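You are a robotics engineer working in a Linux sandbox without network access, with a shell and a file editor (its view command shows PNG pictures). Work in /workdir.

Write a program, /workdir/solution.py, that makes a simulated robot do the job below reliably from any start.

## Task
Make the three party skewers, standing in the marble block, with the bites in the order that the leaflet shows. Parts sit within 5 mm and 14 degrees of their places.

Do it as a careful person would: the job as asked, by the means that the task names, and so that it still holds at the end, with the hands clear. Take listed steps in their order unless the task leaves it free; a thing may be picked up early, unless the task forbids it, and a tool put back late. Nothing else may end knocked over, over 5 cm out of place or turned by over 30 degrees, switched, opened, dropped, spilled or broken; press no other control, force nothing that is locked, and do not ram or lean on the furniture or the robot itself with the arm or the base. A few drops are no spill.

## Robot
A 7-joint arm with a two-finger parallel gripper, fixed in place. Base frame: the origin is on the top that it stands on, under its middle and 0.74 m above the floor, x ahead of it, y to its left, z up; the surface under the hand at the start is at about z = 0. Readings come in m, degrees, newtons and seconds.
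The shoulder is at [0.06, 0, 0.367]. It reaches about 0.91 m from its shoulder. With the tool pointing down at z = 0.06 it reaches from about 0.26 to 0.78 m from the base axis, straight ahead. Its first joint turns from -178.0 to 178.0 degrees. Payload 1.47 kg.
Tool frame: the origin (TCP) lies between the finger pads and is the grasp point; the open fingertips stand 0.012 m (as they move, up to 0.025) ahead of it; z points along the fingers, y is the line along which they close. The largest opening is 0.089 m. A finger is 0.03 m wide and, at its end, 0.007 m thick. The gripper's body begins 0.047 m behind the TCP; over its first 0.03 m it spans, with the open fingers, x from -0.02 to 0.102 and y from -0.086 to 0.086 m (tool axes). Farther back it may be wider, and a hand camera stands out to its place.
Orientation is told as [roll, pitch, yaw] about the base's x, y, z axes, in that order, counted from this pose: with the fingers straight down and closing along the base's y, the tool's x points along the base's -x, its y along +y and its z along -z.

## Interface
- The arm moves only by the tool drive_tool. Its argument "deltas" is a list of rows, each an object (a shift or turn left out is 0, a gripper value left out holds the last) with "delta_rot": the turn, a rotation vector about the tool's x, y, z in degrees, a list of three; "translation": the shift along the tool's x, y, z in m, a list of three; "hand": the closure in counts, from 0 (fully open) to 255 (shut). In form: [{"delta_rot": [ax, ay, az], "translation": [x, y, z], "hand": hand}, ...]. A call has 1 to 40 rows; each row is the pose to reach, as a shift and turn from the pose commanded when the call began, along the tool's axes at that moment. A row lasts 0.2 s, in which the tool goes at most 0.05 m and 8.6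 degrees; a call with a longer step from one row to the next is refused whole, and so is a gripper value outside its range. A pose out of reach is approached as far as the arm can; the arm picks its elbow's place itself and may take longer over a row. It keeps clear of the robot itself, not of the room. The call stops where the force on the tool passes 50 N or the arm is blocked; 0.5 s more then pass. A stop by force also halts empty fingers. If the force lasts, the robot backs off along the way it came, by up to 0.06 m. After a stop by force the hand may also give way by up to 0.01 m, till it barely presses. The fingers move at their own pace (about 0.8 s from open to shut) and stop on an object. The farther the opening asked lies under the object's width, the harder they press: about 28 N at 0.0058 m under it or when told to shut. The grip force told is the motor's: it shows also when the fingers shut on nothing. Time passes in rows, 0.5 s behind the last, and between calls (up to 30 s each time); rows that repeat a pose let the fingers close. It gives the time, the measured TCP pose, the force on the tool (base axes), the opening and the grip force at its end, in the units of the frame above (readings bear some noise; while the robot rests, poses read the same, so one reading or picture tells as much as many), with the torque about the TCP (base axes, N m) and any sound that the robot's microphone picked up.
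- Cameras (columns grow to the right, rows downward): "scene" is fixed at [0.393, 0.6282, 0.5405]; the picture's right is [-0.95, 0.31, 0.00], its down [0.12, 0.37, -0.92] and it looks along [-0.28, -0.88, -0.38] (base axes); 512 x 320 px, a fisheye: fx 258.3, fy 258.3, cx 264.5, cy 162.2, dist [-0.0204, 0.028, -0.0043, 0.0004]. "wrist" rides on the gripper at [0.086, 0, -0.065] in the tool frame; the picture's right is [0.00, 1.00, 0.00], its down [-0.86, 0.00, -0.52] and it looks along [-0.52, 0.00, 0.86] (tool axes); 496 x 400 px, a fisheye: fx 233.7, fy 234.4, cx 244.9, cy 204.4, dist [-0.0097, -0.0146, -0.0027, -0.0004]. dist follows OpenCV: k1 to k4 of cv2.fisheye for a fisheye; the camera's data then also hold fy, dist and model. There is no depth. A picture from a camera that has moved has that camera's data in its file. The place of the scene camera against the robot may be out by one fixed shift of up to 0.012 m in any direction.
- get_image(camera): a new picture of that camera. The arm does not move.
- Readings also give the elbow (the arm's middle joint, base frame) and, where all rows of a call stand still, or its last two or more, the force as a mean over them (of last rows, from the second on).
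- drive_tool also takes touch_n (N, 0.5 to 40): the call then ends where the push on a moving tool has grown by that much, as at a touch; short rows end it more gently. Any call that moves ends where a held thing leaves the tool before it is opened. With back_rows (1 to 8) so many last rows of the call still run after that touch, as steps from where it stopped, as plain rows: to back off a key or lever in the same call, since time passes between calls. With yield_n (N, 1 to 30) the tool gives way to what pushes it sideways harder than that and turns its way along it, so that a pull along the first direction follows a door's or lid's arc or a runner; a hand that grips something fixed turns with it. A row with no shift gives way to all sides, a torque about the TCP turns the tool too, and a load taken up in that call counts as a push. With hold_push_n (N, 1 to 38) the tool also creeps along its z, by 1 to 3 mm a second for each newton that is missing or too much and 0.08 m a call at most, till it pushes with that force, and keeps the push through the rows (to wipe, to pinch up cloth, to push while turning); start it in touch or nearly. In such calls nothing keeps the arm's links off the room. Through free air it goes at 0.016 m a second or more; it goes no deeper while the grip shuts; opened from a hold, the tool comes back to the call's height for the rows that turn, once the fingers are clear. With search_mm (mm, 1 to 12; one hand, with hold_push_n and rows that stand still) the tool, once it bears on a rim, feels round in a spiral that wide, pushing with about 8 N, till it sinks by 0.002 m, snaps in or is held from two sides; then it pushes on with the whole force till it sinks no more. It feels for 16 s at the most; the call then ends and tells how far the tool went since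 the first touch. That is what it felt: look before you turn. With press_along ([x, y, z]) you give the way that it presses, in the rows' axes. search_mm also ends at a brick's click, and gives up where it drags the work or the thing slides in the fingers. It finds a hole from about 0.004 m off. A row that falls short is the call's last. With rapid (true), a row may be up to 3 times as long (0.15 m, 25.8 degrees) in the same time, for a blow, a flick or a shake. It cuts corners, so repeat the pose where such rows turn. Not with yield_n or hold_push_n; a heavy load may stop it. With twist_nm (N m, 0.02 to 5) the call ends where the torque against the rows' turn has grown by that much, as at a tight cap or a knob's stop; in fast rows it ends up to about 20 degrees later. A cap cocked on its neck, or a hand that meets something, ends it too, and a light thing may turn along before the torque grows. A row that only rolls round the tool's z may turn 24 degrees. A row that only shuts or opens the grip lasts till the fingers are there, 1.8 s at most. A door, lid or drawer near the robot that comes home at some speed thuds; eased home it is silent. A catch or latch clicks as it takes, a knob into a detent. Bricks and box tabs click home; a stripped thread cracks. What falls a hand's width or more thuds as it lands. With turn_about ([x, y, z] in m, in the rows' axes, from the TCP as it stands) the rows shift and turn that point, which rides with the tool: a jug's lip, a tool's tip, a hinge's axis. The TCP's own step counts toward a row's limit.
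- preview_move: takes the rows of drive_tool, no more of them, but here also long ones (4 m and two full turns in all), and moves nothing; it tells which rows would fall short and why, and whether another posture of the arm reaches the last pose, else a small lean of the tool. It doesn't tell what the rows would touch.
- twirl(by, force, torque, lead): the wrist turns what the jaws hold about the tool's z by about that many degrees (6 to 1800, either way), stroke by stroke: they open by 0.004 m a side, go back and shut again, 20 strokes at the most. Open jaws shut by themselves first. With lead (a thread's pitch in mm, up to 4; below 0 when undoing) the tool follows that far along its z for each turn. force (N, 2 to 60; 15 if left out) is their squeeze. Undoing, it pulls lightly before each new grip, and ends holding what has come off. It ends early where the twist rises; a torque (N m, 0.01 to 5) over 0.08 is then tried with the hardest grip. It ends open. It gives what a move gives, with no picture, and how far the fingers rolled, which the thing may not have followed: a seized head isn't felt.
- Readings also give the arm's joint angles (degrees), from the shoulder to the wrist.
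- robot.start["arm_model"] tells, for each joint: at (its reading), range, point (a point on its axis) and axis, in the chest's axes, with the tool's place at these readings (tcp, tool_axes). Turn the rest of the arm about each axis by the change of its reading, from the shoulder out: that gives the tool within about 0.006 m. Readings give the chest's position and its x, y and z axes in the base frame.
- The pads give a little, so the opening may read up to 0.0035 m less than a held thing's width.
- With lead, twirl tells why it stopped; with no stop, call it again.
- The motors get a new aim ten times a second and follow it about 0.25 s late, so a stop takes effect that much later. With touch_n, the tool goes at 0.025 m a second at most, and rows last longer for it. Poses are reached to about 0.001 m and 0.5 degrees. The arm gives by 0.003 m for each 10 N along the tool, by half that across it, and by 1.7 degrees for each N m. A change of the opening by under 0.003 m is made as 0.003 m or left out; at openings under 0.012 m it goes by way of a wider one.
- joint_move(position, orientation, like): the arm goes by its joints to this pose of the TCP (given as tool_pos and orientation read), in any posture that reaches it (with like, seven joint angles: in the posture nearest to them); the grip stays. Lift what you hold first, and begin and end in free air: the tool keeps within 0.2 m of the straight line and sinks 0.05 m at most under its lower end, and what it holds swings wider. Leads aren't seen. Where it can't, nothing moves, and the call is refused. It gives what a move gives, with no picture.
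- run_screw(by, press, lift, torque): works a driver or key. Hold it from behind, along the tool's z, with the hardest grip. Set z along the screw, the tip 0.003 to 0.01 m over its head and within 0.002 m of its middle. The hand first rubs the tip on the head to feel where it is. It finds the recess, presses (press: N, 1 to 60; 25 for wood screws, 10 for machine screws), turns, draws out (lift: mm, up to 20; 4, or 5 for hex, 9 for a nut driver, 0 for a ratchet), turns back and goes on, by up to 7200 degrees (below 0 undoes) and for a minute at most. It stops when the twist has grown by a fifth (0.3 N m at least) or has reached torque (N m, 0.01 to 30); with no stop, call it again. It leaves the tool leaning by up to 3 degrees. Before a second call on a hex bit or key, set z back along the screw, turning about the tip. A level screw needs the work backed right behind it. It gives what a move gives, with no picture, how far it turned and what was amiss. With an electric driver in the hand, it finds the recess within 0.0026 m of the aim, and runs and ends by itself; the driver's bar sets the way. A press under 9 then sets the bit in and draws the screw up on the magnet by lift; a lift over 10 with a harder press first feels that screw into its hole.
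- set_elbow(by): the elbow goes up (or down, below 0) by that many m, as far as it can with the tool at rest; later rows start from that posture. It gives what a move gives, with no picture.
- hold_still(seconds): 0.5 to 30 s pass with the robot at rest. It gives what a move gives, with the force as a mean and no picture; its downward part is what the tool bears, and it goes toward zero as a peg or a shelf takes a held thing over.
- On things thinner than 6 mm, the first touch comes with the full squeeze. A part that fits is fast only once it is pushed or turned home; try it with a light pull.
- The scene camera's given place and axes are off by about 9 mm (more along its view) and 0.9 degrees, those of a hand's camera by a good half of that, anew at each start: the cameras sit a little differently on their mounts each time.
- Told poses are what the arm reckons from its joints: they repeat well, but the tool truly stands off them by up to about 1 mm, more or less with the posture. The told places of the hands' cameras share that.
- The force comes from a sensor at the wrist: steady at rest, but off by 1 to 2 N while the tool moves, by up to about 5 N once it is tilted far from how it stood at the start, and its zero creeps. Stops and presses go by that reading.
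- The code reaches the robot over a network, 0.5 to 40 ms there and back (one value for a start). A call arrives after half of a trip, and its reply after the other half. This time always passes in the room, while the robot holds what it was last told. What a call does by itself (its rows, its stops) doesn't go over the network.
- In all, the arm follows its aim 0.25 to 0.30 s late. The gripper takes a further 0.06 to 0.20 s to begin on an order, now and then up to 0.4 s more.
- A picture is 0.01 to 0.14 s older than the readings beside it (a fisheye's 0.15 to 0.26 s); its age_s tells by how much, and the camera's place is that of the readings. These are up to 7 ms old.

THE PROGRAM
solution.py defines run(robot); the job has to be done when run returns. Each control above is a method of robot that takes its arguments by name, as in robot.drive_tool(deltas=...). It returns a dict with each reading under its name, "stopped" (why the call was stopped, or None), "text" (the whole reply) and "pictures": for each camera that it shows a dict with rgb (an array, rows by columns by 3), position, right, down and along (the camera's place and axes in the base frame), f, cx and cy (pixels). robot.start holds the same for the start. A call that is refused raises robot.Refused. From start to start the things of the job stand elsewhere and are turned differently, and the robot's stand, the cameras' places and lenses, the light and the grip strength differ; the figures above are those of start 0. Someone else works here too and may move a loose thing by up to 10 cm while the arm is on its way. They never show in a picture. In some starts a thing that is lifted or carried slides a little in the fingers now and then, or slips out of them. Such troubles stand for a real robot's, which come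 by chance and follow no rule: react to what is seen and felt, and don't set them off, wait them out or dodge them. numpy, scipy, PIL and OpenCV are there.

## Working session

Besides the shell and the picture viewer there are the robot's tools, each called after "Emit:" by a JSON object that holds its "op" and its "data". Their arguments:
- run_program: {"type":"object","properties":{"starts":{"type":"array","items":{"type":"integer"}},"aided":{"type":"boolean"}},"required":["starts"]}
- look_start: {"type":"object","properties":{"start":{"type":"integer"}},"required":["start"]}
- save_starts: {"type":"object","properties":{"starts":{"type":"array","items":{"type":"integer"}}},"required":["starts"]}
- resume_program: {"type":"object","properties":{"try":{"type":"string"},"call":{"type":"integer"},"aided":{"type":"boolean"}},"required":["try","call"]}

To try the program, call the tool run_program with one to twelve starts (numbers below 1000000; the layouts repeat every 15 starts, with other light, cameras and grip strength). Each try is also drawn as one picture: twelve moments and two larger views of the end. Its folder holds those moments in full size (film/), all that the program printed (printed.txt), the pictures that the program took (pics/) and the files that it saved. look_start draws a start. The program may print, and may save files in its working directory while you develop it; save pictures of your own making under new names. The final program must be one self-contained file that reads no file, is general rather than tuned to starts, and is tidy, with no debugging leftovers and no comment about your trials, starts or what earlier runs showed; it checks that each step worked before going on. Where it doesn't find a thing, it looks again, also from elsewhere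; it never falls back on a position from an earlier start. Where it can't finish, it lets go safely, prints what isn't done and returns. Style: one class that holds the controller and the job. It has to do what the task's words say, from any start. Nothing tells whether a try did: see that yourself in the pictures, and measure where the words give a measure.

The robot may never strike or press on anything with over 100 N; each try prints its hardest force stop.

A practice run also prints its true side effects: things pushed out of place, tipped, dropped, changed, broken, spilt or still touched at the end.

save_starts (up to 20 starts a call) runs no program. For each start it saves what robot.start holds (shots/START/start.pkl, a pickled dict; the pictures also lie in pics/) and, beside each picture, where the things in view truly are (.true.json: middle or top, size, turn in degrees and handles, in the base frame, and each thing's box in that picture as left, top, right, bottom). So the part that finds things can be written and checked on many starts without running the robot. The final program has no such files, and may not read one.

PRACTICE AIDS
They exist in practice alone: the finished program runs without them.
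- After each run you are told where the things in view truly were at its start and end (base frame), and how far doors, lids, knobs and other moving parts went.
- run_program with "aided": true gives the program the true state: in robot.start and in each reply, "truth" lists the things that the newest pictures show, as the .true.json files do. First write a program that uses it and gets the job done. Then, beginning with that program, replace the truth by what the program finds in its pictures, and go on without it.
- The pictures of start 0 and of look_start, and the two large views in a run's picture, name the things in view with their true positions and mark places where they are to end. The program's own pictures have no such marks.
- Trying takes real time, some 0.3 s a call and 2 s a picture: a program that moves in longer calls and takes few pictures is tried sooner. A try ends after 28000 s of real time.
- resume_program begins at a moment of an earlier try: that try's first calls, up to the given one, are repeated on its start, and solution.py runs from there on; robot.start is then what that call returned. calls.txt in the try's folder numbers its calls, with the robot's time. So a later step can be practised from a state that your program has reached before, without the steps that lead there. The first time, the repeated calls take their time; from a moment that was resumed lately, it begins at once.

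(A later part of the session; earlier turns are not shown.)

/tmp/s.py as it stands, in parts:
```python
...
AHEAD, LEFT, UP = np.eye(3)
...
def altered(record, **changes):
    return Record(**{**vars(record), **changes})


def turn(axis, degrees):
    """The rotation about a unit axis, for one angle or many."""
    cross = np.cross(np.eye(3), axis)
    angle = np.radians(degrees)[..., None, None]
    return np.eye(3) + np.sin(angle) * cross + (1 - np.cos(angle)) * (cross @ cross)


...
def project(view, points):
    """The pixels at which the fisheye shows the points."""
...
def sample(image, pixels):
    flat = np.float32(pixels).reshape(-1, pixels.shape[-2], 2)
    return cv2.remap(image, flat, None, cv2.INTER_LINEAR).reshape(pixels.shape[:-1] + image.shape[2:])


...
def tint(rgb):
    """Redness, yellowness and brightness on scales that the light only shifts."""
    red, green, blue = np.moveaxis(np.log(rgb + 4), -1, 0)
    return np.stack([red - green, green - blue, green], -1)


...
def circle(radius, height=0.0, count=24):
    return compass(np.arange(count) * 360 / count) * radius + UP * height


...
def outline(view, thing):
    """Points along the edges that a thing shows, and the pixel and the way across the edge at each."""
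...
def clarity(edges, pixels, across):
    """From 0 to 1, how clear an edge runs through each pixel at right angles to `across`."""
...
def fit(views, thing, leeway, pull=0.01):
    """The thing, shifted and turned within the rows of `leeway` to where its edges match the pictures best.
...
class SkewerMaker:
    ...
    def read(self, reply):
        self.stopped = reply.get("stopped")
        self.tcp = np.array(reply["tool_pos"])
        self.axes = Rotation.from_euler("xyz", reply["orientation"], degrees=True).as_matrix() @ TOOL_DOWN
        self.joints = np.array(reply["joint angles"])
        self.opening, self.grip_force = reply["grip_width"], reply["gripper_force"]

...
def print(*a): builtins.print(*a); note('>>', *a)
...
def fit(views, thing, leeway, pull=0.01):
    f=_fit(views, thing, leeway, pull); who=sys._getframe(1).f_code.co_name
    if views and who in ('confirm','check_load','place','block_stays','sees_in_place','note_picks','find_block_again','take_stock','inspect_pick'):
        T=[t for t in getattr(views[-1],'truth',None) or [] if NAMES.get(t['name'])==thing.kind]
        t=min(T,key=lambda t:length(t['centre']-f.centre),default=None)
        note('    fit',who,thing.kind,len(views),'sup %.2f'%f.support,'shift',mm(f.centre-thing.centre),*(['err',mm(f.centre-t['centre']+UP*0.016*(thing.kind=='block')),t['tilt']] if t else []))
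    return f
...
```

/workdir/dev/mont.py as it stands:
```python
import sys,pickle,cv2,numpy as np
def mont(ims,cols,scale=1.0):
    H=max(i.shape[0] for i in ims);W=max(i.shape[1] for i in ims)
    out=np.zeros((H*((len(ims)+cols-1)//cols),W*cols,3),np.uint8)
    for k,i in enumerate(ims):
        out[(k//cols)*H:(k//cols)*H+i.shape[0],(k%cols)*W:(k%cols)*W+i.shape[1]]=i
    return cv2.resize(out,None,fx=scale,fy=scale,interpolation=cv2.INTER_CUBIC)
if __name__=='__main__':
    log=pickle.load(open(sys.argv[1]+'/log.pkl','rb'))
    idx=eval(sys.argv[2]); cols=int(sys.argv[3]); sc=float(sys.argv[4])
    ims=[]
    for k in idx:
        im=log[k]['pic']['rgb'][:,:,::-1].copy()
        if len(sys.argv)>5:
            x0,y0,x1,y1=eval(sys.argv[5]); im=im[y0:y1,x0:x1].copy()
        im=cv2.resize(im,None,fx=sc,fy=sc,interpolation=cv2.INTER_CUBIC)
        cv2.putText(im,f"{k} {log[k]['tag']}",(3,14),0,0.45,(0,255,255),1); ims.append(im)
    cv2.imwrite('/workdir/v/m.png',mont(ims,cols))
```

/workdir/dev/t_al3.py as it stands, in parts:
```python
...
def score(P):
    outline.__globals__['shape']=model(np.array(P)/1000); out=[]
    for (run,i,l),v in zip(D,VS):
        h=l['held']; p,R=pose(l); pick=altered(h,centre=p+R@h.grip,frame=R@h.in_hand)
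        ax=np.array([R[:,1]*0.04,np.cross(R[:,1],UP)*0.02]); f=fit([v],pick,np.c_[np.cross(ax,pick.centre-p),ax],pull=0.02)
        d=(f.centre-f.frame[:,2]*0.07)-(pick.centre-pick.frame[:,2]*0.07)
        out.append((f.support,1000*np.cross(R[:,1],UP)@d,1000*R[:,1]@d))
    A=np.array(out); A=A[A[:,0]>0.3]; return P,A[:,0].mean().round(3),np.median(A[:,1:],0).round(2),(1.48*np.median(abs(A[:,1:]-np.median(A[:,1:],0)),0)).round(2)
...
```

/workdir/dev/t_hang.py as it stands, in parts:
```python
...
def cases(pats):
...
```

```bash
cd /workdir; cp dev/final_063.py solution.py; r=$(ls runs | tail -1 | cut -c1-3); for d in runs/${r}_start*; do echo == $d; grep "SKEW\|SWING\|feel\|Setback\|Error" $d/out.txt | sed 's/  */ /g; s/array//g'; done
```

```text
== runs/070_start600
 SKEW 4.7 slide 4.7
 SWING slid -4.4 lean 4.9 tilt 4.9 grip [-4.3 0.2 61.6] true (5, ([-5.2, -0.5, 61.5]))
 feel pick depth 24.2 calls 2
 SKEW -4.9 slide 21.5
 SWING slid -20.4 lean -5.1 tilt -5.1 grip [ 6.3 0.4 77.8] true (5, ([ 5.1, 0.4, 78. ]))
 feel pick depth 24.2 calls 2
 SKEW 2.1 slide 0.9
 SWING slid -1.1 lean 1.7 tilt 11.7 grip [-8.3 0.2 57.4] true (2, ([-8.7, 0.3, 57.7]))
 feel pick depth 24.1 calls 2
== runs/070_start601
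 SKEW 3.0 slide 9.9
 SWING slid -9.7 lean 3.2 tilt 13.2 grip [-11.3 0.6 65.7] true (2, ([-10.6, -0. , 65.7]))
 feel pick depth 24.4 calls 2
 SKEW 4.5 slide 11.5
 SWING slid -11.6 lean 4.6 tilt 14.6 grip [-13.3 -0.9 67.1] true (4, ([-12. , 1.1, 66.8]))
 feel pick depth 24.3 calls 2
 SKEW -1.6 slide 3.8
 SWING slid -3.4 lean -2.2 tilt 7.8 grip [-6.3 -0.6 59.9] true (2, ([-5.8, 0.1, 60.3]))
 feel pick depth 24.1 calls 2
== runs/070_start604
 SKEW 1.3 slide 3.0
 SWING slid -2.9 lean 1.2 tilt 1.2 grip [-0.6 0.3 59.6] true (2, ([-1.2, 0.2, 59.9]))
 feel pick depth 24.0 calls 8
 SKEW 2.6 slide 3.5
 SWING slid -3.2 lean 3.2 tilt 3.2 grip [-2.4 0.3 60.5] true (3, ([-2.6, 0.4, 60.2]))
 feel pick depth 24.1 calls 8
 SKEW -7.1 slide 6.5
 SWING slid -6.0 lean -7.8 tilt -7.8 grip [ 6.6 -0.5 63.5] true (8, ([ 6.2, 0.5, 63.2]))
 feel pick depth 24.2 calls 2
== runs/070_start605
 SKEW 1.6 slide 15.4
 SWING slid -15.3 lean 1.0 tilt 1.0 grip [-1. 0.5 72.1] true (1, ([-1.3, 0.2, 72.2]))
 feel pick depth 24.3 calls 2
 SKEW 2.6 slide 3.2
 SWING slid -5.4 lean 0.2 tilt 0.2 grip [-0.4 0.6 62.3] true (1, ([-0.6, 0.3, 62. ]))
 feel pick depth 23.9 calls 2
 SKEW 5.5 slide 22.5
 SWING slid -22.5 lean 6.2 tilt 6.2 grip [-6.4 -0.2 79.1] true (6, ([-6.6, -0.6, 79. ]))
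 feel pick depth 24.2 calls 2
== runs/070_start608
 SKEW 1.4 slide 7.5
 SWING slid -7.5 lean 1.8 tilt 1.8 grip [-1.7 -0. 64.5] true (2, ([-2.1, 0.3, 64.1]))
 feel pick depth 24.1 calls 8
 SKEW 1.3 slide 2.9
 SWING slid -2.2 lean 0.8 tilt 10.8 grip [-7.9 0.5 58.7] true (1, ([-8.4, 0.4, 58.6]))
 feel pick depth 24.2 calls 8
 SKEW -1.7 slide 0.7
 SWING slid -0.8 lean 12.1 tilt 32.1 grip [-23.5 -1.5 52.1] true (2, ([-14.2, -0.3, 55.5]))
 SWING slid 3.6 lean 0.4 tilt 32.5 grip [-22.5 -1.9 50.3] true (15, ([-13.4, -0.5, 55. ]))
 SWING slid 1.7 lean -0.3 tilt 32.2 grip [-21.4 -1.5 49. ] true (15, ([-13.8, -0.3, 55.6]))
 SWING slid 0.1 lean 1.3 tilt 33.5 grip [-21.9 -2.4 48.5] true (15, ([-13.1, -0.4, 55.5]))
 SWING slid 0.7 lean -1.7 tilt 31.7 grip [-20.5 -1.7 48.5] true (18, ([-13.2, 0.1, 56. ]))
 SWING slid -0.1 lean 0.3 tilt 32.1 grip [-20.7 -1.4 48.6] true (17, ([-13.1, -0.1, 56.1]))
 SWING slid 0.6 lean 0.2 tilt 32.3 grip [-20.6 -1.3 48. ] true (18, ([-11.7, -0.2, 55.8]))
 SWING slid 0.5 lean 0.0 tilt 32.3 grip [-20.3 -2. 47.6] true (19, ([-12. , 0.2, 55.8]))
 SWING slid 0.3 lean -0.5 tilt 31.8 grip [-19.8 -2.1 47.6] true (19, ([-11.5, 0.1, 56. ]))
 SWING slid 0.6 lean 0.1 tilt 31.8 grip [-19.5 -1.8 47.1] true (20, ([-11. , 0.4, 56.1]))
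 SWING slid -0.0 lean 0.3 tilt 32.1 grip [-19.6 -1.8 47. ] true (20, ([-10.4, -0.6, 56.4]))
 SWING slid 0.9 lean -0.4 tilt 31.7 grip [-19. -2.3 46.4] true (21, ([-10.6, -0.4, 55.9]))
 SWING slid -0.1 lean -0.0 tilt 31.6 grip [-19.1 -2. 46.5] true (21, ([-9.8, -0.5, 55.8]))
 feel pick depth None calls 72
>> Setback: the pick does not go in
 SKEW 7.5 slide 0.0
 SWING slid -1.0 lean 9.4 tilt -37.6 grip [24.7 0.2 52.5] true (7, ([22.5, -0.2, 55.4]))
 feel pick depth 15.1 calls 2
== runs/070_start612
 SKEW -1.3 slide 5.1
 SWING slid -5.2 lean -0.7 tilt -0.7 grip [ 0.9 0.1 62.4] true (1, ([ 1.4, -0.5, 62.5]))
 feel pick depth 24.0 calls 2
 SKEW -3.2 slide 21.7
 SWING slid -21.8 lean -3.6 tilt -3.6 grip [ 4.5 -0.1 79. ] true (3, ([ 3.9, 0.9, 79.1]))
 feel pick depth 23.9 calls 2
 SKEW 5.8 slide 8.2
 SWING slid -7.3 lean 6.4 tilt 6.4 grip [-5.3 -0.2 64.5] true (6, ([-5.1, -0.9, 64.8]))
 feel pick depth 23.8 calls 2
```

```bash
cd /workdir/dev; cat > t_h2.py <<'E'
import sys; sys.argv=['x','none','0','0.02']
exec(open('t_hang.py').read().split('SG=1')[0])
from mont import mont
ims=[]; n=0
for d,k,tag,v,tcp,axes,h,t in cases(['070_start608']):
    if tag!='straighten' or h.tilt<15: continue
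    n+=1
    if n not in(1,2,4,9): continue
    pivot=axes[:,1]; c=np.array(t['centre'])
    p0=altered(h,centre=tcp+axes@h.grip,frame=axes@h.in_hand); pad=tcp+0.015*axes[:,2]
    row=[]
    for a in np.arange(-22,15,1.0):
        R=turn(pivot,a); p=altered(p0,centre=pad+R@(p0.centre-pad),frame=R@p0.frame)
        p=fit([v],p,[0.008*np.r_[np.cross(pivot,p.centre-pad),pivot],np.r_[0.001*pivot,0,0,0]])
        row.append(int(100*p.support))
    print(k,row)
    im=cv2.resize(np.uint8(v.rgb[:,:,::-1]),None,fx=4,fy=4,interpolation=cv2.INTER_CUBIC); im2=im.copy()
    for q in outline(v,p0)[1]: cv2.circle(im2,np.int32(q*4+1.5).tolist(),1,(0,255,255),-1)
    u=np.int32(project(v,c[None]-UP*0.03)[0]*4)
    ims+=[i[u[1]-200:u[1]+260,u[0]-100:u[0]+100] for i in(im,im2)]
cv2.imwrite('/workdir/v/m.png',mont(ims,8))
E
python t_h2.py
```

```text
30 [5, 6, 12, 13, 21, 28, 31, 36, 28, 40, 44, 36, 31, 30, 25, 29, 30, 31, 29, 26, 29, 28, 26, 30, 30, 28, 23, 20, 20, 16, 15, 15, 13, 14, 13, 15, 15]
31 [15, 10, 0, 2, 3, 3, 3, 5, 0, 0, 20, 20, 16, 16, 14, 12, 21, 22, 31, 33, 32, 31, 42, 40, 26, 24, 28, 24, 23, 25, 25, 22, 23, 27, 25, 25, 37]
33 [12, 11, 2, 3, 0, 1, 5, 0, 0, 0, 23, 19, 11, 12, 12, 17, 17, 24, 24, 29, 33, 33, 36, 38, 31, 32, 25, 23, 28, 27, 23, 28, 24, 22, 26, 23, 24]
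38 [9, 12, 16, 1, 0, 17, 5, 12, 19, 22, 23, 19, 16, 16, 9, 18, 14, 20, 34, 29, 31, 29, 35, 38, 37, 32, 33, 25, 26, 23, 25, 21, 19, 19, 21, 17, 18]
```

View /workdir/v/m.png

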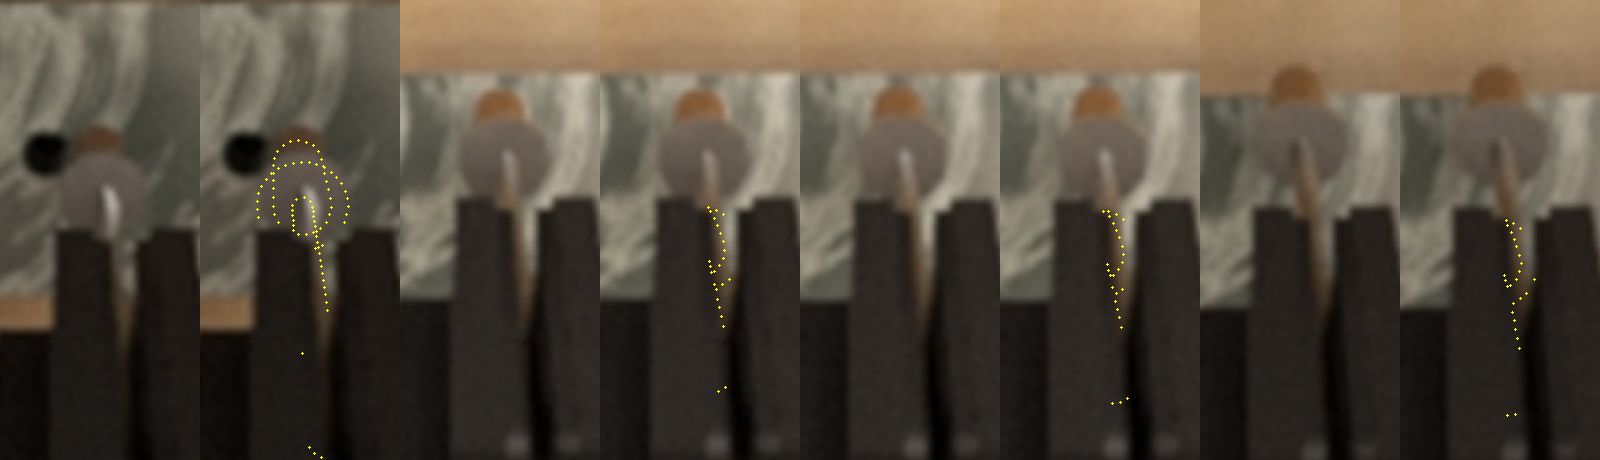

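```bash
cd /workdir/dev; cat > t_h3.py <<'E'
import sys
exec(open('t_hang.py').read().split('SG=1')[0])
A=np.arange(-12,12.1,0.5); rows=[]
for d,k,tag,v,tcp,axes,h,t in cases(['069','070','062','064','053','04']):
    pivot=axes[:,1]; side=np.cross(pivot,UP); c=np.array(t['centre']); pad=tcp+0.015*axes[:,2]
    c0=tcp+axes@h.grip
    if h.tilt is None or (d=='069_start600' and h.tilt>80) or (d=='070_start608' and h.tilt>25): continue
    p0=altered(h,centre=c0+UP*(c[2]-c0[2]),frame=axes@h.in_hand)
    P=[altered(p0,centre=pad+R@(p0.centre-pad),frame=R@p0.frame) for R in turn(pivot,A)]
    S=[];C=[]
    for p in P:
        pts,px,ac=outline(v,p); S.append([clarity(e,px,ac).sum() if len(px)>2 else 0 for e in v.edges]+[len(px)])
        foot=p.centre+circle(0.003,-0.067)@p.frame.T; guard=p.centre+circle(0.007,-0.03)@p.frame.T
        C.append([tint(sample(v.rgb,project(v,q)))[:,0].mean() for q in(foot,guard)])
    rows.append(dict(d=d,k=k,tag=tag,v=v,P=P,S=np.array(S),C=np.array(C),c=c,tilt=t['tilt'],pad=pad,pivot=pivot,side=side,ht=h.tilt))
def ev(name,score):
    E=[];bad=[]
    for r in rows:
        p=r['P'][np.argmax(score(r))]; pivot=r['pivot']
        p=fit([r['v']],p,[0.02*np.r_[np.cross(pivot,p.centre-r['pad']),pivot],0.001*np.r_[pivot,0,0,0]],pull=0.02)
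        lean=np.degrees(np.cross(p.frame[:,2],UP)@pivot); e=abs(lean)-r['tilt']; x=1000*r['side']@(p.centre-r['c'])
        E.append((e,x))
        if abs(e)>2 or abs(x)>3: bad.append((r['d'],r['k'],round(r['ht']),round(float(lean),1),r['tilt'],round(float(x),1)))
    E=np.array(E); print(name,len(E),'rms',np.sqrt((E**2).mean(0)).round(2).tolist(),'bad',len(bad),bad[:8])
for e in(0,1):
    ev(f'sum{e}',lambda r:r['S'][:,e]*(1-(A/40)**2))
ev('both',lambda r:r['S'][:,:2].sum(1)*(1-(A/40)**2))
for w in(0.5,1.5): ev(f'col{w}',lambda r:r['S'][:,:2].sum(1)/r['S'][:,2].max()/2*(1-(A/40)**2)+w/3*(r['C'][:,0]-r['C'][:,1]))
E
time python t_h3.py
```

```text
bash: 18464 Killed                     python t_h3.py

real	3m35.372s
user	0m33.283s
sys	1m29.974s
```

```bash
cd /workdir/dev; python - <<'E'
s=open('t_h3.py').read()
head,rest=s.split("for d,k,tag,v",1)
body,_=rest.split("    rows.append(",1)
new=head+'''V={'sum0':lambda S,C:S[:,0]*(1-(A/40)**2),'sum1':lambda S,C:S[:,1]*(1-(A/40)**2),'both':lambda S,C:S[:,:2].sum(1)*(1-(A/40)**2)}
for w in(0.15,0.5): V[f'col{w}']=lambda S,C,w=w:S[:,:2].sum(1)/S[:,2].max()/2*(1-(A/40)**2)+w*(C[:,0]-C[:,1])
R_={n:([],[]) for n in V}
for d,k,tag,v'''+body+'''    S,C=np.array(S),np.array(C)
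    for n,f in V.items():
        p=P[np.argmax(f(S,C))]
        p=fit([v],p,[0.02*np.r_[np.cross(pivot,p.centre-pad),pivot],0.001*np.r_[pivot,0,0,0]],pull=0.02)
        lean=np.degrees(np.cross(p.frame[:,2],UP)@pivot); e=abs(lean)-t['tilt']; x=1000*side@(p.centre-c)
        R_[n][0].append((e,x))
        if abs(e)>2 or abs(x)>3: R_[n][1].append((d,k,round(h.tilt),round(float(lean),1),t['tilt'],round(float(x),1)))
for n,(E,bad) in R_.items(): print(n,len(E),'rms',np.sqrt((np.array(E)**2).mean(0)).round(2).tolist(),'bad',len(bad),bad[:8])
'''
open('t_h3.py','w').write(new)
E
time python t_h3.py
```

```text
sum0 283 rms [1.89, 1.68] bad 16 [('069_start600', 29, 10, -6.1, 4, -0.9), ('069_start600', 80, 54, 12.6, 1, 10.5), ('069_start604', 39, -3, -3.1, 1, -1.9), ('070_start608', 29, 20, -10.1, 2, -6.7), ('070_start608', 57, -47, 8.1, 7, -4.3), ('070_start608', 58, -47, 8.7, 7, -4.3), ('041_start203', 28, 20, -9.6, 0, -8.0), ('041_start6319', 80, 47, -11.5, 0, -9.6)]
sum1 283 rms [1.73, 1.71] bad 12 [('069_start600', 29, 10, -6.1, 4, -0.9), ('069_start600', 80, 54, 12.6, 1, 10.5), ('070_start608', 57, -47, 8.4, 7, -4.0), ('070_start608', 58, -47, 8.8, 7, -4.2), ('041_start6319', 45, 55, -11.0, 0, -8.6), ('041_start6319', 80, 47, -11.5, 0, -9.6), ('041_start6319', 86, 0, -9.4, 0, -12.1), ('042_start6319', 59, 54, -3.5, 0, -3.4)]
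both 283 rms [1.85, 1.67] bad 14 [('069_start600', 29, 10, -6.1, 4, -0.9), ('069_start600', 80, 54, 12.6, 1, 10.5), ('070_start608', 57, -47, 8.4, 7, -4.0), ('070_start608', 58, -47, 8.8, 7, -4.2), ('041_start203', 28, 20, -9.6, 0, -8.0), ('041_start6319', 45, 55, -11.0, 0, -8.6), ('041_start6319', 80, 47, -11.5, 0, -9.6), ('041_start6319', 86, 0, -3.5, 0, -5.2)]
col0.15 283 rms [1.68, 1.59] bad 13 [('069_start600', 29, 10, -6.1, 4, -0.9), ('069_start600', 80, 54, 12.6, 1, 10.5), ('070_start608', 29, 20, -4.8, 2, -2.8), ('070_start608', 57, -47, 8.4, 7, -4.0), ('070_start608', 58, -47, 8.8, 7, -4.2), ('041_start203', 28, 20, -9.6, 0, -8.0), ('041_start6319', 45, 55, -11.0, 0, -8.6), ('041_start6319', 80, 47, -11.5, 0, -9.6)]
col0.5 283 rms [1.31, 1.3] bad 8 [('069_start600', 29, 10, -6.1, 4, -0.9), ('069_start600', 80, 54, 12.6, 1, 10.5), ('070_start608', 29, 20, -4.8, 2, -2.8), ('070_start608', 57, -47, 8.4, 7, -4.0), ('070_start608', 58, -47, 8.8, 7, -4.2), ('041_start6319', 80, 47, -11.5, 0, -9.6), ('042_start6319', 59, 54, -3.5, 0, -3.4), ('042_start6319', 74, 55, -11.9, 1, -8.1)]
real	1m11.727s
user	1m47.883s
sys	0m1.990s
```

```bash
cd /workdir; cmp solution.py dev/final_063.py && echo same; wc -l solution.py; ls dev; ls runs | tail -20
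```

```text
same
1713 solution.py
a1.py
a2.py
base.py
brief.py
cal0.npy
cal1.py
cam.py
col1.py
ds.py
e1.py
e2.py
e3.py
e4.py
e5.py
e6.py
ed.py
final_031.py
final_044.py
final_063.py
kin.py
lg.py
m1.py
m2.py
mk.sh
mont.py
old
p0.py
p1.py
p2.py
p3.py
pack.py
pm.py
pz.sh
rep.py
rep2.py
t1.py
t2.py
t3.py
t_al.py
t_al2.py
t_al3.py
t_al4.py
t_att.py
t_bite.py
t_blk.py
t_block.py
t_bs.py
t_bs2.py
t_cal.py
t_cal2.py
t_chk.py
t_chk2.py
t_cl.py
t_col.py
t_col2.py
t_cov.py
t_det.py
t_drop0.py
t_drop1.py
t_fp.py
t_g.py
t_h2.py
t_h3.py
t_hang.py
t_leaf0.py
t_leaf1.py
t_leaf2.py
t_ln.py
t_map.py
t_mod.py
t_near.py
t_near2.py
t_pg.py
t_pk.py
t_pk2.py
t_pk3.py
t_pl.py
t_plan.py
t_push.py
t_push2.py
t_push3.py
t_q.py
t_q2.py
t_q3.py
t_q4.py
t_q5.py
t_q6.py
t_q7.py
t_s.py
t_s2.py
t_s3.py
t_s4.py
t_show.py
t_slide.py
t_slide2.py
t_st.py
t_tray.py
t_v.py
t_x.py
t_yaw.py
t_yaw2.py
tail.py
tail_dev.py
tail_g.py
tail_h.py
tail_k.py
tail_v.py
tail_w.py
tail_x.py
tail_y.py
tail_z.py
tr.py
vv.py
x_cap.py
x_dent.py
x_drop.py
x_leg1.py
x_leg4.py
x_probe.py
x_slip.py
x_slow.py
063_start610
063_start611
064_start604
064_start610
065_start604
066_start610
067_start604
068_start610
069_start600
069_start601
069_start602
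069_start603
069_start604
069_start606
070_start600
070_start601
070_start604
070_start605
070_start608
070_start612
```

```bash
cd /workdir/dev; cat p3.py
```

```text
    # Looking

    def view_of(self, picture):
        spheres = hand_spheres(self.opening)
        spheres = spheres[spheres[:, 0] < 0.04]
        return make_view(picture, self.mount, np.c_[self.tcp + spheres[:, :3] @ self.axes.T, spheres[:, 3]])

    def look(self):
        self.read(self.robot.hold_still(seconds=0.5))
        self.feel_grip()
        return self.view_of(self.robot.get_image(camera="wrist")["pictures"]["wrist"])

    def look_at(self, point, distance, headings, tilts, lowest=0.0):
        """A picture of a point from the handiest of the given sides, or None if the arm reaches none."""
        headings, ranks, scales = np.array(list(product(headings, range(len(tilts)), (1, 1.3)))).T
        axes = attitude(headings, np.take(tilts, np.int32(ranks)))
        tcp = point - axes @ CAMERA_IN_TOOL - axes @ CAMERA_SIGHT * distance * scales[:, None]
        tcp[:, 2] = np.clip(tcp[:, 2], lowest, HIGHEST)
        cost, joints = self.rate(tcp, axes, np.zeros(3), self.load_spheres())
        screens = self.fixtures() + self.floors() + self.skewer_boxes()
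        screens = [screen for screen in screens if distance_from([screen], point) > 0.005]
        hidden = distance_from(screens, np.linspace(point, tcp + axes @ CAMERA_IN_TOOL, 50)[2:]).min(0) < 0.005
        cost += np.abs(joints - self.joints).max(1) / 100 + ranks + 20 * (scales - 1) + 6 * hidden
        for best in cost.argsort()[:4]:
            if np.isfinite(cost[best]) and self.route(joints[best]):
                self.travel(joints[best])
                return self.look()
        return None

    def look_round(self, point, distance, sides, tilts, lowest=0.0):
        """Pictures of a point from those of the sides that the arm reaches."""
        views = [self.look_at(point, distance, fan(side, 15, 30), tilts, lowest) for side in sides]
        return [view for view in views if view]

    def block_heading(self):
        return heading_of(self.block.frame[:, 0])

    def look_at_block(self, side, distance, tilts):
        headings = fan(self.block_heading() + side, 20, 35)
        return self.look_at(self.block.centre + UP * BLOCK_TOP, distance, headings, tilts)

    def set_block(self, block):
        """Note the block's place, its first hole on the left as the leaflet shows it."""
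        about_face = self.leaflet and block.frame[:, 0] @ self.leaflet.frame[:, 0] < 0
        self.block = block_at(block.centre, block.frame @ turn(UP, 180 if about_face else 0))

    def find_kit(self):
        """Find the block and both trays, turning round on the spot if need be; the leaflet stands behind them."""
        view, spot, trays = self.look(), self.aim * FLAT + UP * SURVEY_HEIGHT, []
        self.drive(spot)
        for swing in (0, 120, 240, 60, 180, 300):
            if swing:
                sides = fan(heading_of(-self.axes[:, 1]) + swing, 20)
                view = self.look_at(spot * FLAT, 0.4, sides, (10,), SURVEY_HEIGHT) or view
            block = find_block(view, view.eye + 0.3 * view.axes[:, 2], 0.4)
            if block.support < 0.3:
                continue
            self.set_block(block)
            sides = self.block_heading() + swing + np.array([90, -90, 75, -75, 105, -105])
            view = self.look_at(self.block.centre, 0.4, sides, (20, 10), SURVEY_HEIGHT - 0.01) or view
            block = find_block(view, block.centre, 0.3)
            if block.support < 0.45:
                continue
            for tray in find_trays(view, block):
                trays = [tray] + [other for other in trays if length(other.centre - tray.centre) > 0.25][:1]
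            if len(trays) == 2:
                middle, row = (trays[0].centre + trays[1].centre) / 2, trays[1].centre - trays[0].centre
                frame = turn(UP, heading_of(row * np.sign(np.cross(row, middle)[2])))
                self.leaflet = Record(kind="leaflet", centre=middle + frame @ [0, 0.175, 0.003], frame=frame)
                self.trays, self.white = trays, np.mean([tray.colour for tray in trays], 0)
                self.keep_out = [box(tray.centre, TRAY_HALF + UP * PICK_TIP, tray.frame) for tray in trays]
                self.set_block(block)
                return view
        raise Setback("the block and the trays are not in sight")

    def calibrate(self, overview):
        """Learn how the camera sits on the hand by viewing the block from several sides."""
        views, sightings = [], []
        stations = ((270, 0, 0.2), (270, 35, 0.17), (180, 15, 0.2), (90, 0, 0.2), (90, -25, 0.2), (0, 15, 0.2))
        for side, tilt, distance in ((None, 0, 0), *stations):
            view = overview if side is None else self.look_at_block(side, distance, (tilt, tilt + 12))
            block = view and find_block(view, self.block.centre, 0.12)
            if block and block.support > 0.45:
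                self.set_block(block)
                views.append(view)
                sightings.append(Record(kind="block", centre=block.centre, frame=self.block.frame))
        if len(views) < 4:
            raise Setback("the block is not seen from enough sides")
        rough, _, _ = solve_mount(views, sightings)
        views = [mounted(view, rough) for view in views]
        leeways = on_table(0.015, 2), on_table(0.002, 1, 0.003)
        sightings = [fit_twice([view], block_at(seen.centre + view.axes @ rough[:3], seen.frame), *leeways)
                     for view, seen in zip(views, sightings)]
        fine, block, misses = solve_mount(views, sightings)
        if np.sum(misses < 0.8) < max(4, len(views) - 1):
            raise Setback("the views of the block disagree")
        self.mount = self.mount + rough + fine
        self.set_block(block)
        self.veins = np.median([veins_of(mounted(view, fine), self.block) for view in views], 0)
        return mounted(overview, rough + fine)

    def read_leaflet(self, overview):
        views, costs = [overview], 0
        for side, distance in ((-90, 0.22), (-70, 0.19), (-110, 0.19), (-90, 0.28)):
            panel = self.leaflet.centre + self.leaflet.frame @ turn(AHEAD, LEAFLET_SLOPE) @ [0.05, 0.075, 0]
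            view = self.look_at(panel, distance, fan(heading_of(self.leaflet.frame[:, 0]) + side, 15, 30), (-20, -10))
            if view is None:
                continue
            views.append(view)
            middles = [self.leaflet.centre + self.leaflet.frame[:, 0] * shift for shift in (-0.03, 0, 0.03)]
            guesses = [fit(views, altered(self.leaflet, centre=middle), on_table(0.03, 7)) for middle in middles]
            leaflet = max(guesses, key=lambda guess: guess.support)
            leaflet = fit(views, leaflet, on_table(0.01, 2, 0.004))
            seen = read_recipe(view, leaflet) if leaflet.support > 0.55 else None
            if seen is not None:
                self.leaflet, costs = leaflet, costs + seen
                recipe, lead = best_recipe(costs)
                if recipe and lead > 0.025:
                    return recipe
        raise Setback("the leaflet cannot be read")

    def resting(self, view, spot, kind, frame):
        """A bite where the line of sight through a spot first meets something to rest on."""
        height = SIZES[kind][1 if frame[2, 2] > 0.5 else 0] / 2
        for floor in self.floors() + [box([0, 0, 0], [9, 9, 0])]:
            top = floor[1][2]
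            centre = view.eye + (spot - view.eye) * (top + height - view.eye[2]) / (spot - view.eye)[2]
            if distance_from([floor], centre * FLAT) <= 0:
                return Record(kind=kind, centre=centre, frame=frame)

    def identify(self, view, spot):
        """The bite, upright or else lying, that fits a spot in a picture best, or None."""
        solids = [floor for floor in self.floors() if floor[1][2] > TRAY_FLOOR]
        misfits, guesses = colour_misfit(view, spot, self.white, solids), []
        kinds = [kind for kind in misfits if misfits[kind] < min(5, min(misfits.values()) + 2.5)]
        for lean, kind in product((0, 90), kinds):
            if lean and any(bite.likeness > 0.6 for bite in guesses):
                break
            yaws = (0, 45, 90, 135) if lean else (0, 30, 60) if kind == "cheddar" else (0,)
            for yaw in yaws:
                bite = self.resting(view, spot, kind, turn(UP, yaw) @ turn(LEFT, lean))
                bite = fit([view], bite, on_table(0.008, 25 if len(yaws) > 1 else 0))
                misfit = colour_misfit(view, bite.centre + UP * 0.005, self.white, solids)[kind]
                unusual = lean / 1500 + 0.12 * (floor_height(solids, bite.centre) > 0)
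                bite.likeness = bite.support - 0.05 * misfit - unusual
                if distance_from(solids, bite.centre) > 0.005:
                    guesses.append(bite)
        return max(guesses, key=lambda bite: bite.likeness, default=None)

    def note_bites(self, view, reach=0.25):
        """Note the loose bites that a picture shows clearly, and return the doubtful ones, the best first."""
        picks = [bounds(thing) for thing in self.loose if thing.kind == "pick"]
        screens, doubtful = self.fixtures() + self.skewer_boxes() + picks, []
        for spot in find_spots(view, reach, self.floors()[:1]):
            in_sight = distance_from(screens, np.linspace(spot, view.eye, 80)).min() > 0
            bite = self.identify(view, spot) if in_sight else None
            if bite is None or any(length((bite.centre - place) * FLAT) < 0.015 for place in self.ruled_out):
                continue
            known = [thing for thing in self.loose if length((bite.centre - thing.centre) * FLAT) < 0.018]
            if known:
                if known[0].kind not in (bite.kind, "pick") and bite.likeness > known[0].likeness:
                    vars(known[0]).update(vars(bite))
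            elif bite.likeness > 0.45 and upright(bite):
                self.loose.append(bite)
            elif bite.likeness > 0.2:
                doubtful.append(bite)
        return sorted(doubtful, key=lambda bite: -bite.likeness)

    def note_picks(self, view):
        for foot in self.sockets()[:3]:
            pick = Record(kind="pick", centre=foot + UP * PICK_LENGTH / 2, frame=np.eye(3), likeness=1.0)
            pick = fit([view], pick, on_table(0.006))
            if pick.support > 0.31 and all(length(pick.centre - known.centre) > 0.018 for known in self.loose):
                self.loose.append(pick)

    def stray_pick(self, views, around, earlier=()):
        """The likeliest pick round a place; of the known ones only `earlier` counts."""
        screens = self.fixtures() + self.rims() + self.skewer_boxes()
        screens += [bounds(thing) for thing in self.loose if all(thing is not pick for pick in earlier)]
        screens += [box(self.holder.centre, HOLDER_HALF + [0.01, 0.006, 0.04], self.holder.frame)]
        return find_pick(views, around, self.white, self.floors(), self.sockets(), screens, earlier)

    def look_at_holder(self):
        across = heading_of(self.holder.frame[:, 1]) + np.array([0, 180, -25, 25, 155, 205])
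        return self.look_at(self.holder.centre + UP * 0.04, 0.25, across, (5, -10, 15), PICK_TIP + 0.047)

    def take_stock(self):
        """Find the holder and all that lies on the trays."""
        views = [self.look_at(tray.centre, 0.32, ALL_SIDES, (20, 30, 10), PICK_TIP + 0.05) for tray in self.trays]
        if None in views:
            raise Setback("a tray cannot be viewed")
        self.trays = [fit_twice([view], tray, on_table(0.03, 4), on_table(0.005, 1))
                      for view, tray in zip(views, self.trays)]
        holder = find_holder(views, self.trays)
        if holder.support < 0.4:
            raise Setback("the picks' holder is not in sight")
        self.holder, self.loose, self.ruled_out = holder, [], []
        view = self.look_at_holder()
        if view:
            self.holder = fit(views + [view], holder, on_table(0.005, 2))
            self.note_picks(view)
        for view in views:
            self.note_bites(view)
        if self.lacking("pick") <= 0:
            self.keep_out = []
        for kind in ["pick", *COLOURS]:
            self.search(kind)

    def survey(self):
        overview = self.calibrate(self.find_kit())
        self.recipe = self.read_leaflet(overview)
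        self.take_stock()

    def lacking(self, kind):
        """How many things of a kind are neither on a skewer nor known to lie somewhere."""
        known = sum(self.skewers, []) + [thing.kind for thing in self.loose]
        return (3 if kind == "pick" else 2) - known.count(kind)

    def sightings(self, kind, place):
        """Look at a place, note what is clear to see there, and return what might be a thing of a kind."""
        if kind == "pick":
            sides = heading_of(self.shoulder - place) + np.array([-60, 60, 180])
            views = self.look_round(place + UP * 0.03, 0.3, sides, (-5, 5), 0.225)
            pick = views and self.stray_pick(views, place)
            return [pick] if pick and pick.likeness > 0.18 else []
        distance, lowest = (0.24, 0) if self.attempt > 1 and self.attempt % 2 == 0 else (0.32, PICK_TIP + 0.05)
        view = self.look_at(place, distance, ALL_SIDES, (20, 30, 10, 0, 45, -15), lowest)
        return [bite for bite in self.note_bites(view) if bite.kind == kind][:2] if view else []

    def search(self, kind):
        """Look over the table for what is lacking of a kind, outward from where it was last."""
        if self.lacking(kind) <= 0:
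            return
        self.ready_fingers(FULL_OPENING - 0.02)
        view = self.look_at_holder() if kind == "pick" else None
        if view:
            self.note_picks(view)
        for thing in sorted(self.loose, key=lambda thing: thing.likeness):
            if self.lacking(thing.kind) < 0:
                self.inspect(thing)
        last = self.block.centre if self.last_contact is None else self.last_contact * FLAT
        places = np.array(list(product((-0.52, -0.27, 0, 0.27, 0.5), (-0.42, -0.25, -0.08, 0.1), (0,))))
        places += self.random.uniform(-0.05, 0.05, places.shape)
        places = (self.leaflet.centre + places @ self.leaflet.frame.T) * FLAT
        places = [place for place in places if distance_from(self.fixtures(), place + UP * 0.05) > 0.01]
        for place in [last] + sorted(places, key=lambda place: length(place - last)):
            if self.lacking(kind) <= 0:
                break
            for thing in self.sightings(kind, place):
                if self.lacking(kind) > 0:
                    self.loose.append(thing)
                    if self.inspect(thing) is None:
                        self.ruled_out.append(thing.centre)
        self.keep_out = []

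    def inspect(self, thing):
        """Measure a thing from close by and return the pictures; forget it and return None if it is not there."""
        if thing.kind == "pick":
            views, found = self.inspect_pick(thing)
        else:
            views, found = self.inspect_bite(thing)
        others = [other for other in self.loose if other is not thing]
< truncated lines 264-328 >
... headings = self.block_heading() + np.array(sides)
            self.skewers[slot].append(kind)
            try:
                view = self.look_at(self.hole(slot) + UP * 0.07, 0.22, headings, (-15, -5, 5))
            finally:
                self.skewers[slot].pop()
            if view and not self.block_stays(view):
                self.find_block_again()
            elif view:
                thing = Record(kind=kind, centre=self.seat(kind, slot), frame=self.block.frame)
                thing = fit([view], thing, on_table(0.003, 20 if kind == "cheddar" else 0, 0.003))
                if thing.support > (0.31 if kind == "pick" else 0.42):
                    return True
        return False

    # Handling

    def forget(self, thing):
        self.loose = [other for other in self.loose if other is not thing]

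    def confirm(self, thing, views, reach):
        """Measure a thing anew; if the newest picture does not show it, it has to be searched for."""
        found = fit(views, thing, leeway_of(thing, reach))
        least = 0.31 if thing.kind != "pick" else 0.2 if upright(thing) else 0.1
        if fit(views[-1:], found, on_table(0.0015)).support < least:
            self.forget(thing)
            self.last_contact = thing.centre
            raise Setback(f"the {thing.kind} is not where it was")
        thing.centre, thing.frame = found.centre, found.frame if upright(thing) else leaning(found.frame[:, 2])

    def remoteness(self, thing):
        """Near things are taken first, those found out of reach last, and after some setbacks any."""
        out_of_reach = any(length(thing.centre - place) < 0.03 for place in self.ruled_out)
        chance = 0.1 * max(self.attempt - 2, 0) * self.random.random()
        return length(thing.centre - self.block.centre) + out_of_reach + chance

    def push_clear(self, bite, slot, views):
        """Slide a bite from between the skewers to where it can be taken, and tell whether there is such a place."""
        plans = [self.plan_push(bite, side) for side in (1, -1)]
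        plans = [plan for plan in plans if plan and self.plan_grasp(plan.goal, slot)]
        if not plans:
            return False
        plan = min(plans, key=lambda plan: plan.cost)
        self.loose.append(bite)
        self.ready_fingers(0)
        self.travel(plan.joints)
        self.confirm(bite, views + [self.look()], 0.003)
        if self.drive(plan.start, step=0.005, touch_n=3):
            self.drive(plan.start + plan.stroke, step=0.003, touch_n=3)
            bite.centre = plan.goal.centre + self.aim - plan.start - plan.stroke
            self.drive(plan.start, step=0.006)
        self.drive(plan.start + plan.rise)
        return True

    def free_tips(self):
        """Feel for what is under the open fingers and return how far they had to rise to keep clear of it.

        Tips that rub on something shut with a jerk, which dents soft food.
        """
        aim = self.aim
        free = self.drive(aim - UP * ROOM_UNDER_TIPS, step=0.0006, touch_n=1.5)
        rise = UP * (0 if free else max(self.tcp[2] + ROOM_UNDER_TIPS - aim[2], 0))
        self.drive(aim + rise)
        return rise

    def take(self, kind, slot):
        self.search(kind)
        thing = min((thing for thing in self.loose if thing.kind == kind), key=self.remoteness, default=None)
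        if thing is None:
            raise Setback(f"no {kind} is in sight")
        views = self.inspect(thing)
        if views is None or thing.kind != kind:
            self.last_contact = thing.centre
            raise Setback(f"the {kind} is not where it was")
        plan = self.plan_grasp(thing, slot)
        if plan is None:
            self.forget(thing)
            self.last_contact = thing.centre
            if kind != "pick" and self.push_clear(thing, slot, views):
                raise Setback(f"the {kind} lay too close to the skewers")
            self.ruled_out.append(thing.centre)
            raise Setback(f"the {kind} cannot be reached")
        self.ready_fingers(plan.opening)
        self.travel(plan.joints)
        views.append(self.look())
        facing = heading_of(thing.frame[:, 1])
        self.confirm(thing, views, 0.004)
        axes = turn(UP, heading_of(thing.frame[:, 1]) - facing) @ plan.axes
        goal = thing.centre - axes @ plan.grip
        if not upright(thing):
            self.drive(goal + plan.rise, axes)
        if not self.drive(goal, axes, step=0.006, touch_n=4):
            if length(self.tcp - goal) > 0.003:
                self.missed.append((goal, axes))
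                self.drive(goal + plan.rise)
                raise Setback(f"the fingers do not get to the {kind}")
            self.drive(self.aim + UP * 0.001)
        if kind != "pick" and plan.near_floor:
            thing.centre = thing.centre + self.free_tips()
        try:
            self.confirm(thing, views + [self.look()], 0.002)
            self.set_opening(plan.squeeze)
            self.forget(thing)
            tilt = plan.tilt if plan.tilt is None or upright(thing) else seating(thing, axes)[0]
            self.held = altered(thing, squeeze=plan.squeeze, tilt=tilt, taken_with=axes,
                                grip=self.axes.T @ (thing.centre - self.tcp) * [1, 0, 1],
                                in_hand=axes.T @ thing.frame if tilt is None else attitude(0, tilt).T)
            self.feel_grip()
        except Setback:
            self.set_opening(plan.opening)
            self.drive(goal + plan.rise)
            raise
        self.drive(self.aim + (UP * 0.055 if kind == "pick" and upright(thing) else plan.rise), step=0.012)

    def set_down(self):
        """Put the held thing down where it can be taken afresh, and let go."""
        held, plan = self.held, self.plan_set_down()
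        if plan is None:
            raise Setback(f"there is no room to put the {held.kind} down")
        self.travel(plan.joints)
        self.drive(plan.centre - plan.axes @ held.grip - UP * 0.003 * (held.kind == "pick"), step=0.005, touch_n=2)
        self.release()
        self.set_opening(self.opening + 0.014)
        self.drive(self.aim + UP * (0.1 if held.kind == "pick" else 0.06))
        if held.kind == "pick":
            self.keep_out = [box(plan.centre * FLAT, [0.01, 0.01, PICK_TIP])]

    def check_load(self, view, far):
        """How far the held thing has slid up in the fingers: a little either way, or by about `far` if that shows."""
        held = self.held
        centre, frame = self.tcp + self.axes @ held.grip, self.axes @ held.in_hand
        leeway = np.c_[[0.01 * UP, 0.001 * self.axes[:, 1]], np.zeros((2, 3))]
        near, off = (fit([view], altered(held, centre=centre + UP * shift, frame=frame), leeway, pull=0.025)
                     for shift in (0, far))
        least = 0.22 if held.kind == "pick" else 0.3
        found = off if off.support > max(near.support, least) + 0.06 else near
        return found.centre[2] - centre[2] if found.support > least else 0.0

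    def hover(self, slot):
        """Bring the held thing over its slot, make sure of the block's place, and return the plan and a picture."""
        held = self.held
        for just_measured in (False, True, True):
            plan = held.tilt is not None and self.plan_place(held.kind, slot, held.grip, held.tilt)
            if not plan or not np.isfinite(plan.cost):
                raise Setback(f"the {held.kind} has to be taken another way")
            self.travel(plan.joints)
            view = self.look()
            if self.block_stays(view) if self.shows_block(view) else just_measured:
                return plan, view
            self.find_block_again()
        raise Setback("the block is not where it should be")

    def lower(self, spot, entry, low, pace, room=0.008):
        """Lower the load over a spot till it touches, and tell how far it passed the height `entry`.

        It goes slowly from `room` over that height, and is lifted off again unless it went well in.
        """
        over = spot - self.aim_axes @ self.held.grip
        self.drive(over + UP * (entry + room), touch_n=6)
        self.drive(over + UP * low, step=pace, touch_n=3)
        depth = entry - (self.tcp - over)[2]
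        if depth <= WELL_IN:
            self.drive(over + UP * (entry + 0.008 - min(depth, 0)))
        return depth

    def straighten(self, depth):
        """Measure how the held pick hangs, given the depth at which it has touched the block, and make it plumb."""
        held, pivot, view = self.held, self.axes[:, 1], self.look()
        centre = self.tcp + self.axes @ held.grip + UP * min(depth, 0.002)
        pick = altered(held, centre=centre, frame=self.axes @ held.in_hand)
        for swing, shift in ((0.2, 0.001), (0.03, 0.0005)):
            arm = pick.centre - self.tcp - 0.015 * self.axes[:, 2]
            leeway = swing * np.r_[np.cross(pivot, arm), pivot], shift * np.r_[pivot, 0, 0, 0]
            pick = fit([view], pick, leeway, pull=0.02)
        lean = np.degrees(np.cross(pick.frame[:, 2], UP) @ pivot)
        held.grip, held.tilt = self.axes.T @ (pick.centre - self.tcp), held.tilt + lean
        held.in_hand, held.taken_with = attitude(0, held.tilt).T, held.taken_with @ turn(LEFT, lean)
        self.drive(self.aim, self.aim_axes @ turn(LEFT, lean), touch_n=4)

    def feel_way_in(self, place, spacing, *stroke):
        """Lower the load at spots round a place till it goes well in, and tell how far.

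        A miss swings a leaning pick farther in the fingers, so it is straightened before the next spot.
        """
        kind = self.held.kind
        ways = np.array([np.cross(self.aim_axes[:, 1], UP), self.aim_axes[:, 1]]) * spacing
        for probe in PROBES[:1] * (kind == "pick") + PROBES:
            depth = self.lower(place + probe @ ways, *stroke)
            if depth > WELL_IN:
                return depth
            if kind == "pick":
                self.straighten(depth)
        raise Setback(f"the {kind} does not go in")

    def place(self, slot):
        """Stand the held pick in its hole or thread the held bite, and let go.

        A pick that seems to have slid in the fingers is first touched down beside the hole, to tell by how much.
        """
        held, kind = self.held, self.held.kind
        plan, view = self.hover(slot)
        place, half = self.hole(slot), SIZES[kind][1] / 2
        if kind == "pick":
            hole = fit([view], Record(kind="hole", centre=place, frame=np.eye(3)), on_table(0.004), pull=0.02)
            place = (place + hole.centre) / 2 if hole.support > 0.45 else place
            stroke = BLOCK_TOP + half, plan.low - 0.005, 0.002
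            if abs(self.check_load(view, -0.018)) > 0.003:
                self.straighten(self.lower(place + 0.013 * plan.axes[:, 1], *stroke, room=0.036))
            depth = self.feel_way_in(place, 0.002, *stroke)
        else:
            held.grip = held.grip + plan.axes.T @ UP * min(self.check_load(view, 0), 0.002)
            depth = self.feel_way_in(place, 0.0026, PICK_TIP + half, plan.low, 0.005)
        view = self.look()
        pushed_back = kind != "pick" and self.check_load(view, 0.018) > max(depth - WELL_IN, 0.008)
        if pushed_back or self.shows_block(view) and not self.block_stays(view):
            raise Setback(f"the {kind} is not seen to be in")
        self.release()
        self.set_opening(0.024 if kind == "pick" else SIZES[kind][0] + 0.012)
        self.rise()

    def rise(self):
        """Go straight up till the fingers and their load are over the picks' tips, if they are near the block."""
        spheres = self.load_spheres()
        lack = PICK_TIP + 0.012 - (self.tcp[2] + spheres[:, :3] @ self.axes[2] - spheres[:, 3]).min()
        if self.held and self.held.kind == "pick":
            lack -= PICK_TIP - BLOCK_TOP - 0.012
        if lack > 0 and self.block and length((self.tcp - self.block.centre) * FLAT) < 0.13:
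            self.drive(self.aim + UP * lack)

    def ready_fingers(self, width):
        """Set the empty fingers' opening where no skewer can be between or beside them."""
        self.rise()
        self.set_opening(width)

    # The job

    def tried(self, action, *arguments):
        """Whether an action went through without a setback; a picture that makes no sense counts as one."""
        try:
            action(*arguments)
        except (Setback, self.robot.Refused, ValueError, cv2.error) as setback:
            print(f"Setback: {setback}")
            return False
        return True

    def advance(self, kind, slot):
        """Bring one thing to its place from whatever state the last attempt has left."""
        self.rise()
        if self.held:
            self.set_down()
        if self.let_go_at is None or length((self.let_go_at - self.hole(slot)) * FLAT) > 0.03:
            if self.attempt % 4 == 3:
                self.find_block_again()
                self.take_stock()
            self.take(kind, slot)
            self.place(slot)
        seated = self.sees_in_place(kind, slot)
        self.let_go_at = None
        if not seated:
            raise Setback(f"the {kind} is not on its seat")
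        self.skewers[slot].append(kind)
        self.last_contact, self.keep_out, self.missed = None, [], []

    def empty_hand(self):
        """Be rid of a load that has no place to go; if it cannot be set down properly, lower it till it touches."""
        self.rise()
        if self.held and not self.tried(self.set_down) and self.held:
            self.drive(self.aim * FLAT + UP * FINGERTIP, step=0.005, touch_n=2)
            self.release()
            self.set_opening(self.opening + 0.014)
            self.drive(self.aim * FLAT + UP * 0.25)

    def withdraw(self):
        """Take the hand well clear of the skewers."""
        sides = self.block_heading() + np.r_[fan(90, 20), fan(-90, 20)]
        if self.look_at(self.block.centre + UP * 0.08, 0.33, sides, (-10, 0, 10), PICK_TIP + 0.11) is None:
            self.drive(self.aim * FLAT + UP * SURVEY_HEIGHT)

    def persist(self, attempts, action, *arguments):
        for self.attempt in range(attempts):
            if self.tried(action, *arguments):
                return True
        return False

    def work(self):
        if not self.persist(4, self.survey):
            print("Not done: the things for the job were not found.")
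            return
        orders = [("pick", *order) for order in self.recipe]
        for layer, slot in product(range(5), range(3)):
            if len(self.skewers[slot]) == layer and not self.persist(ATTEMPTS, self.advance, orders[slot][layer], slot):
                self.persist(3, self.empty_hand)
        self.persist(3, self.withdraw)
        for slot, order in enumerate(orders):
            missing = order[len(self.skewers[slot]):]
            state = f"not done, it lacks {', '.join(missing)}" if missing else ", ".join(order[1:])
            print(f"Skewer {slot + 1}: {state}")
```

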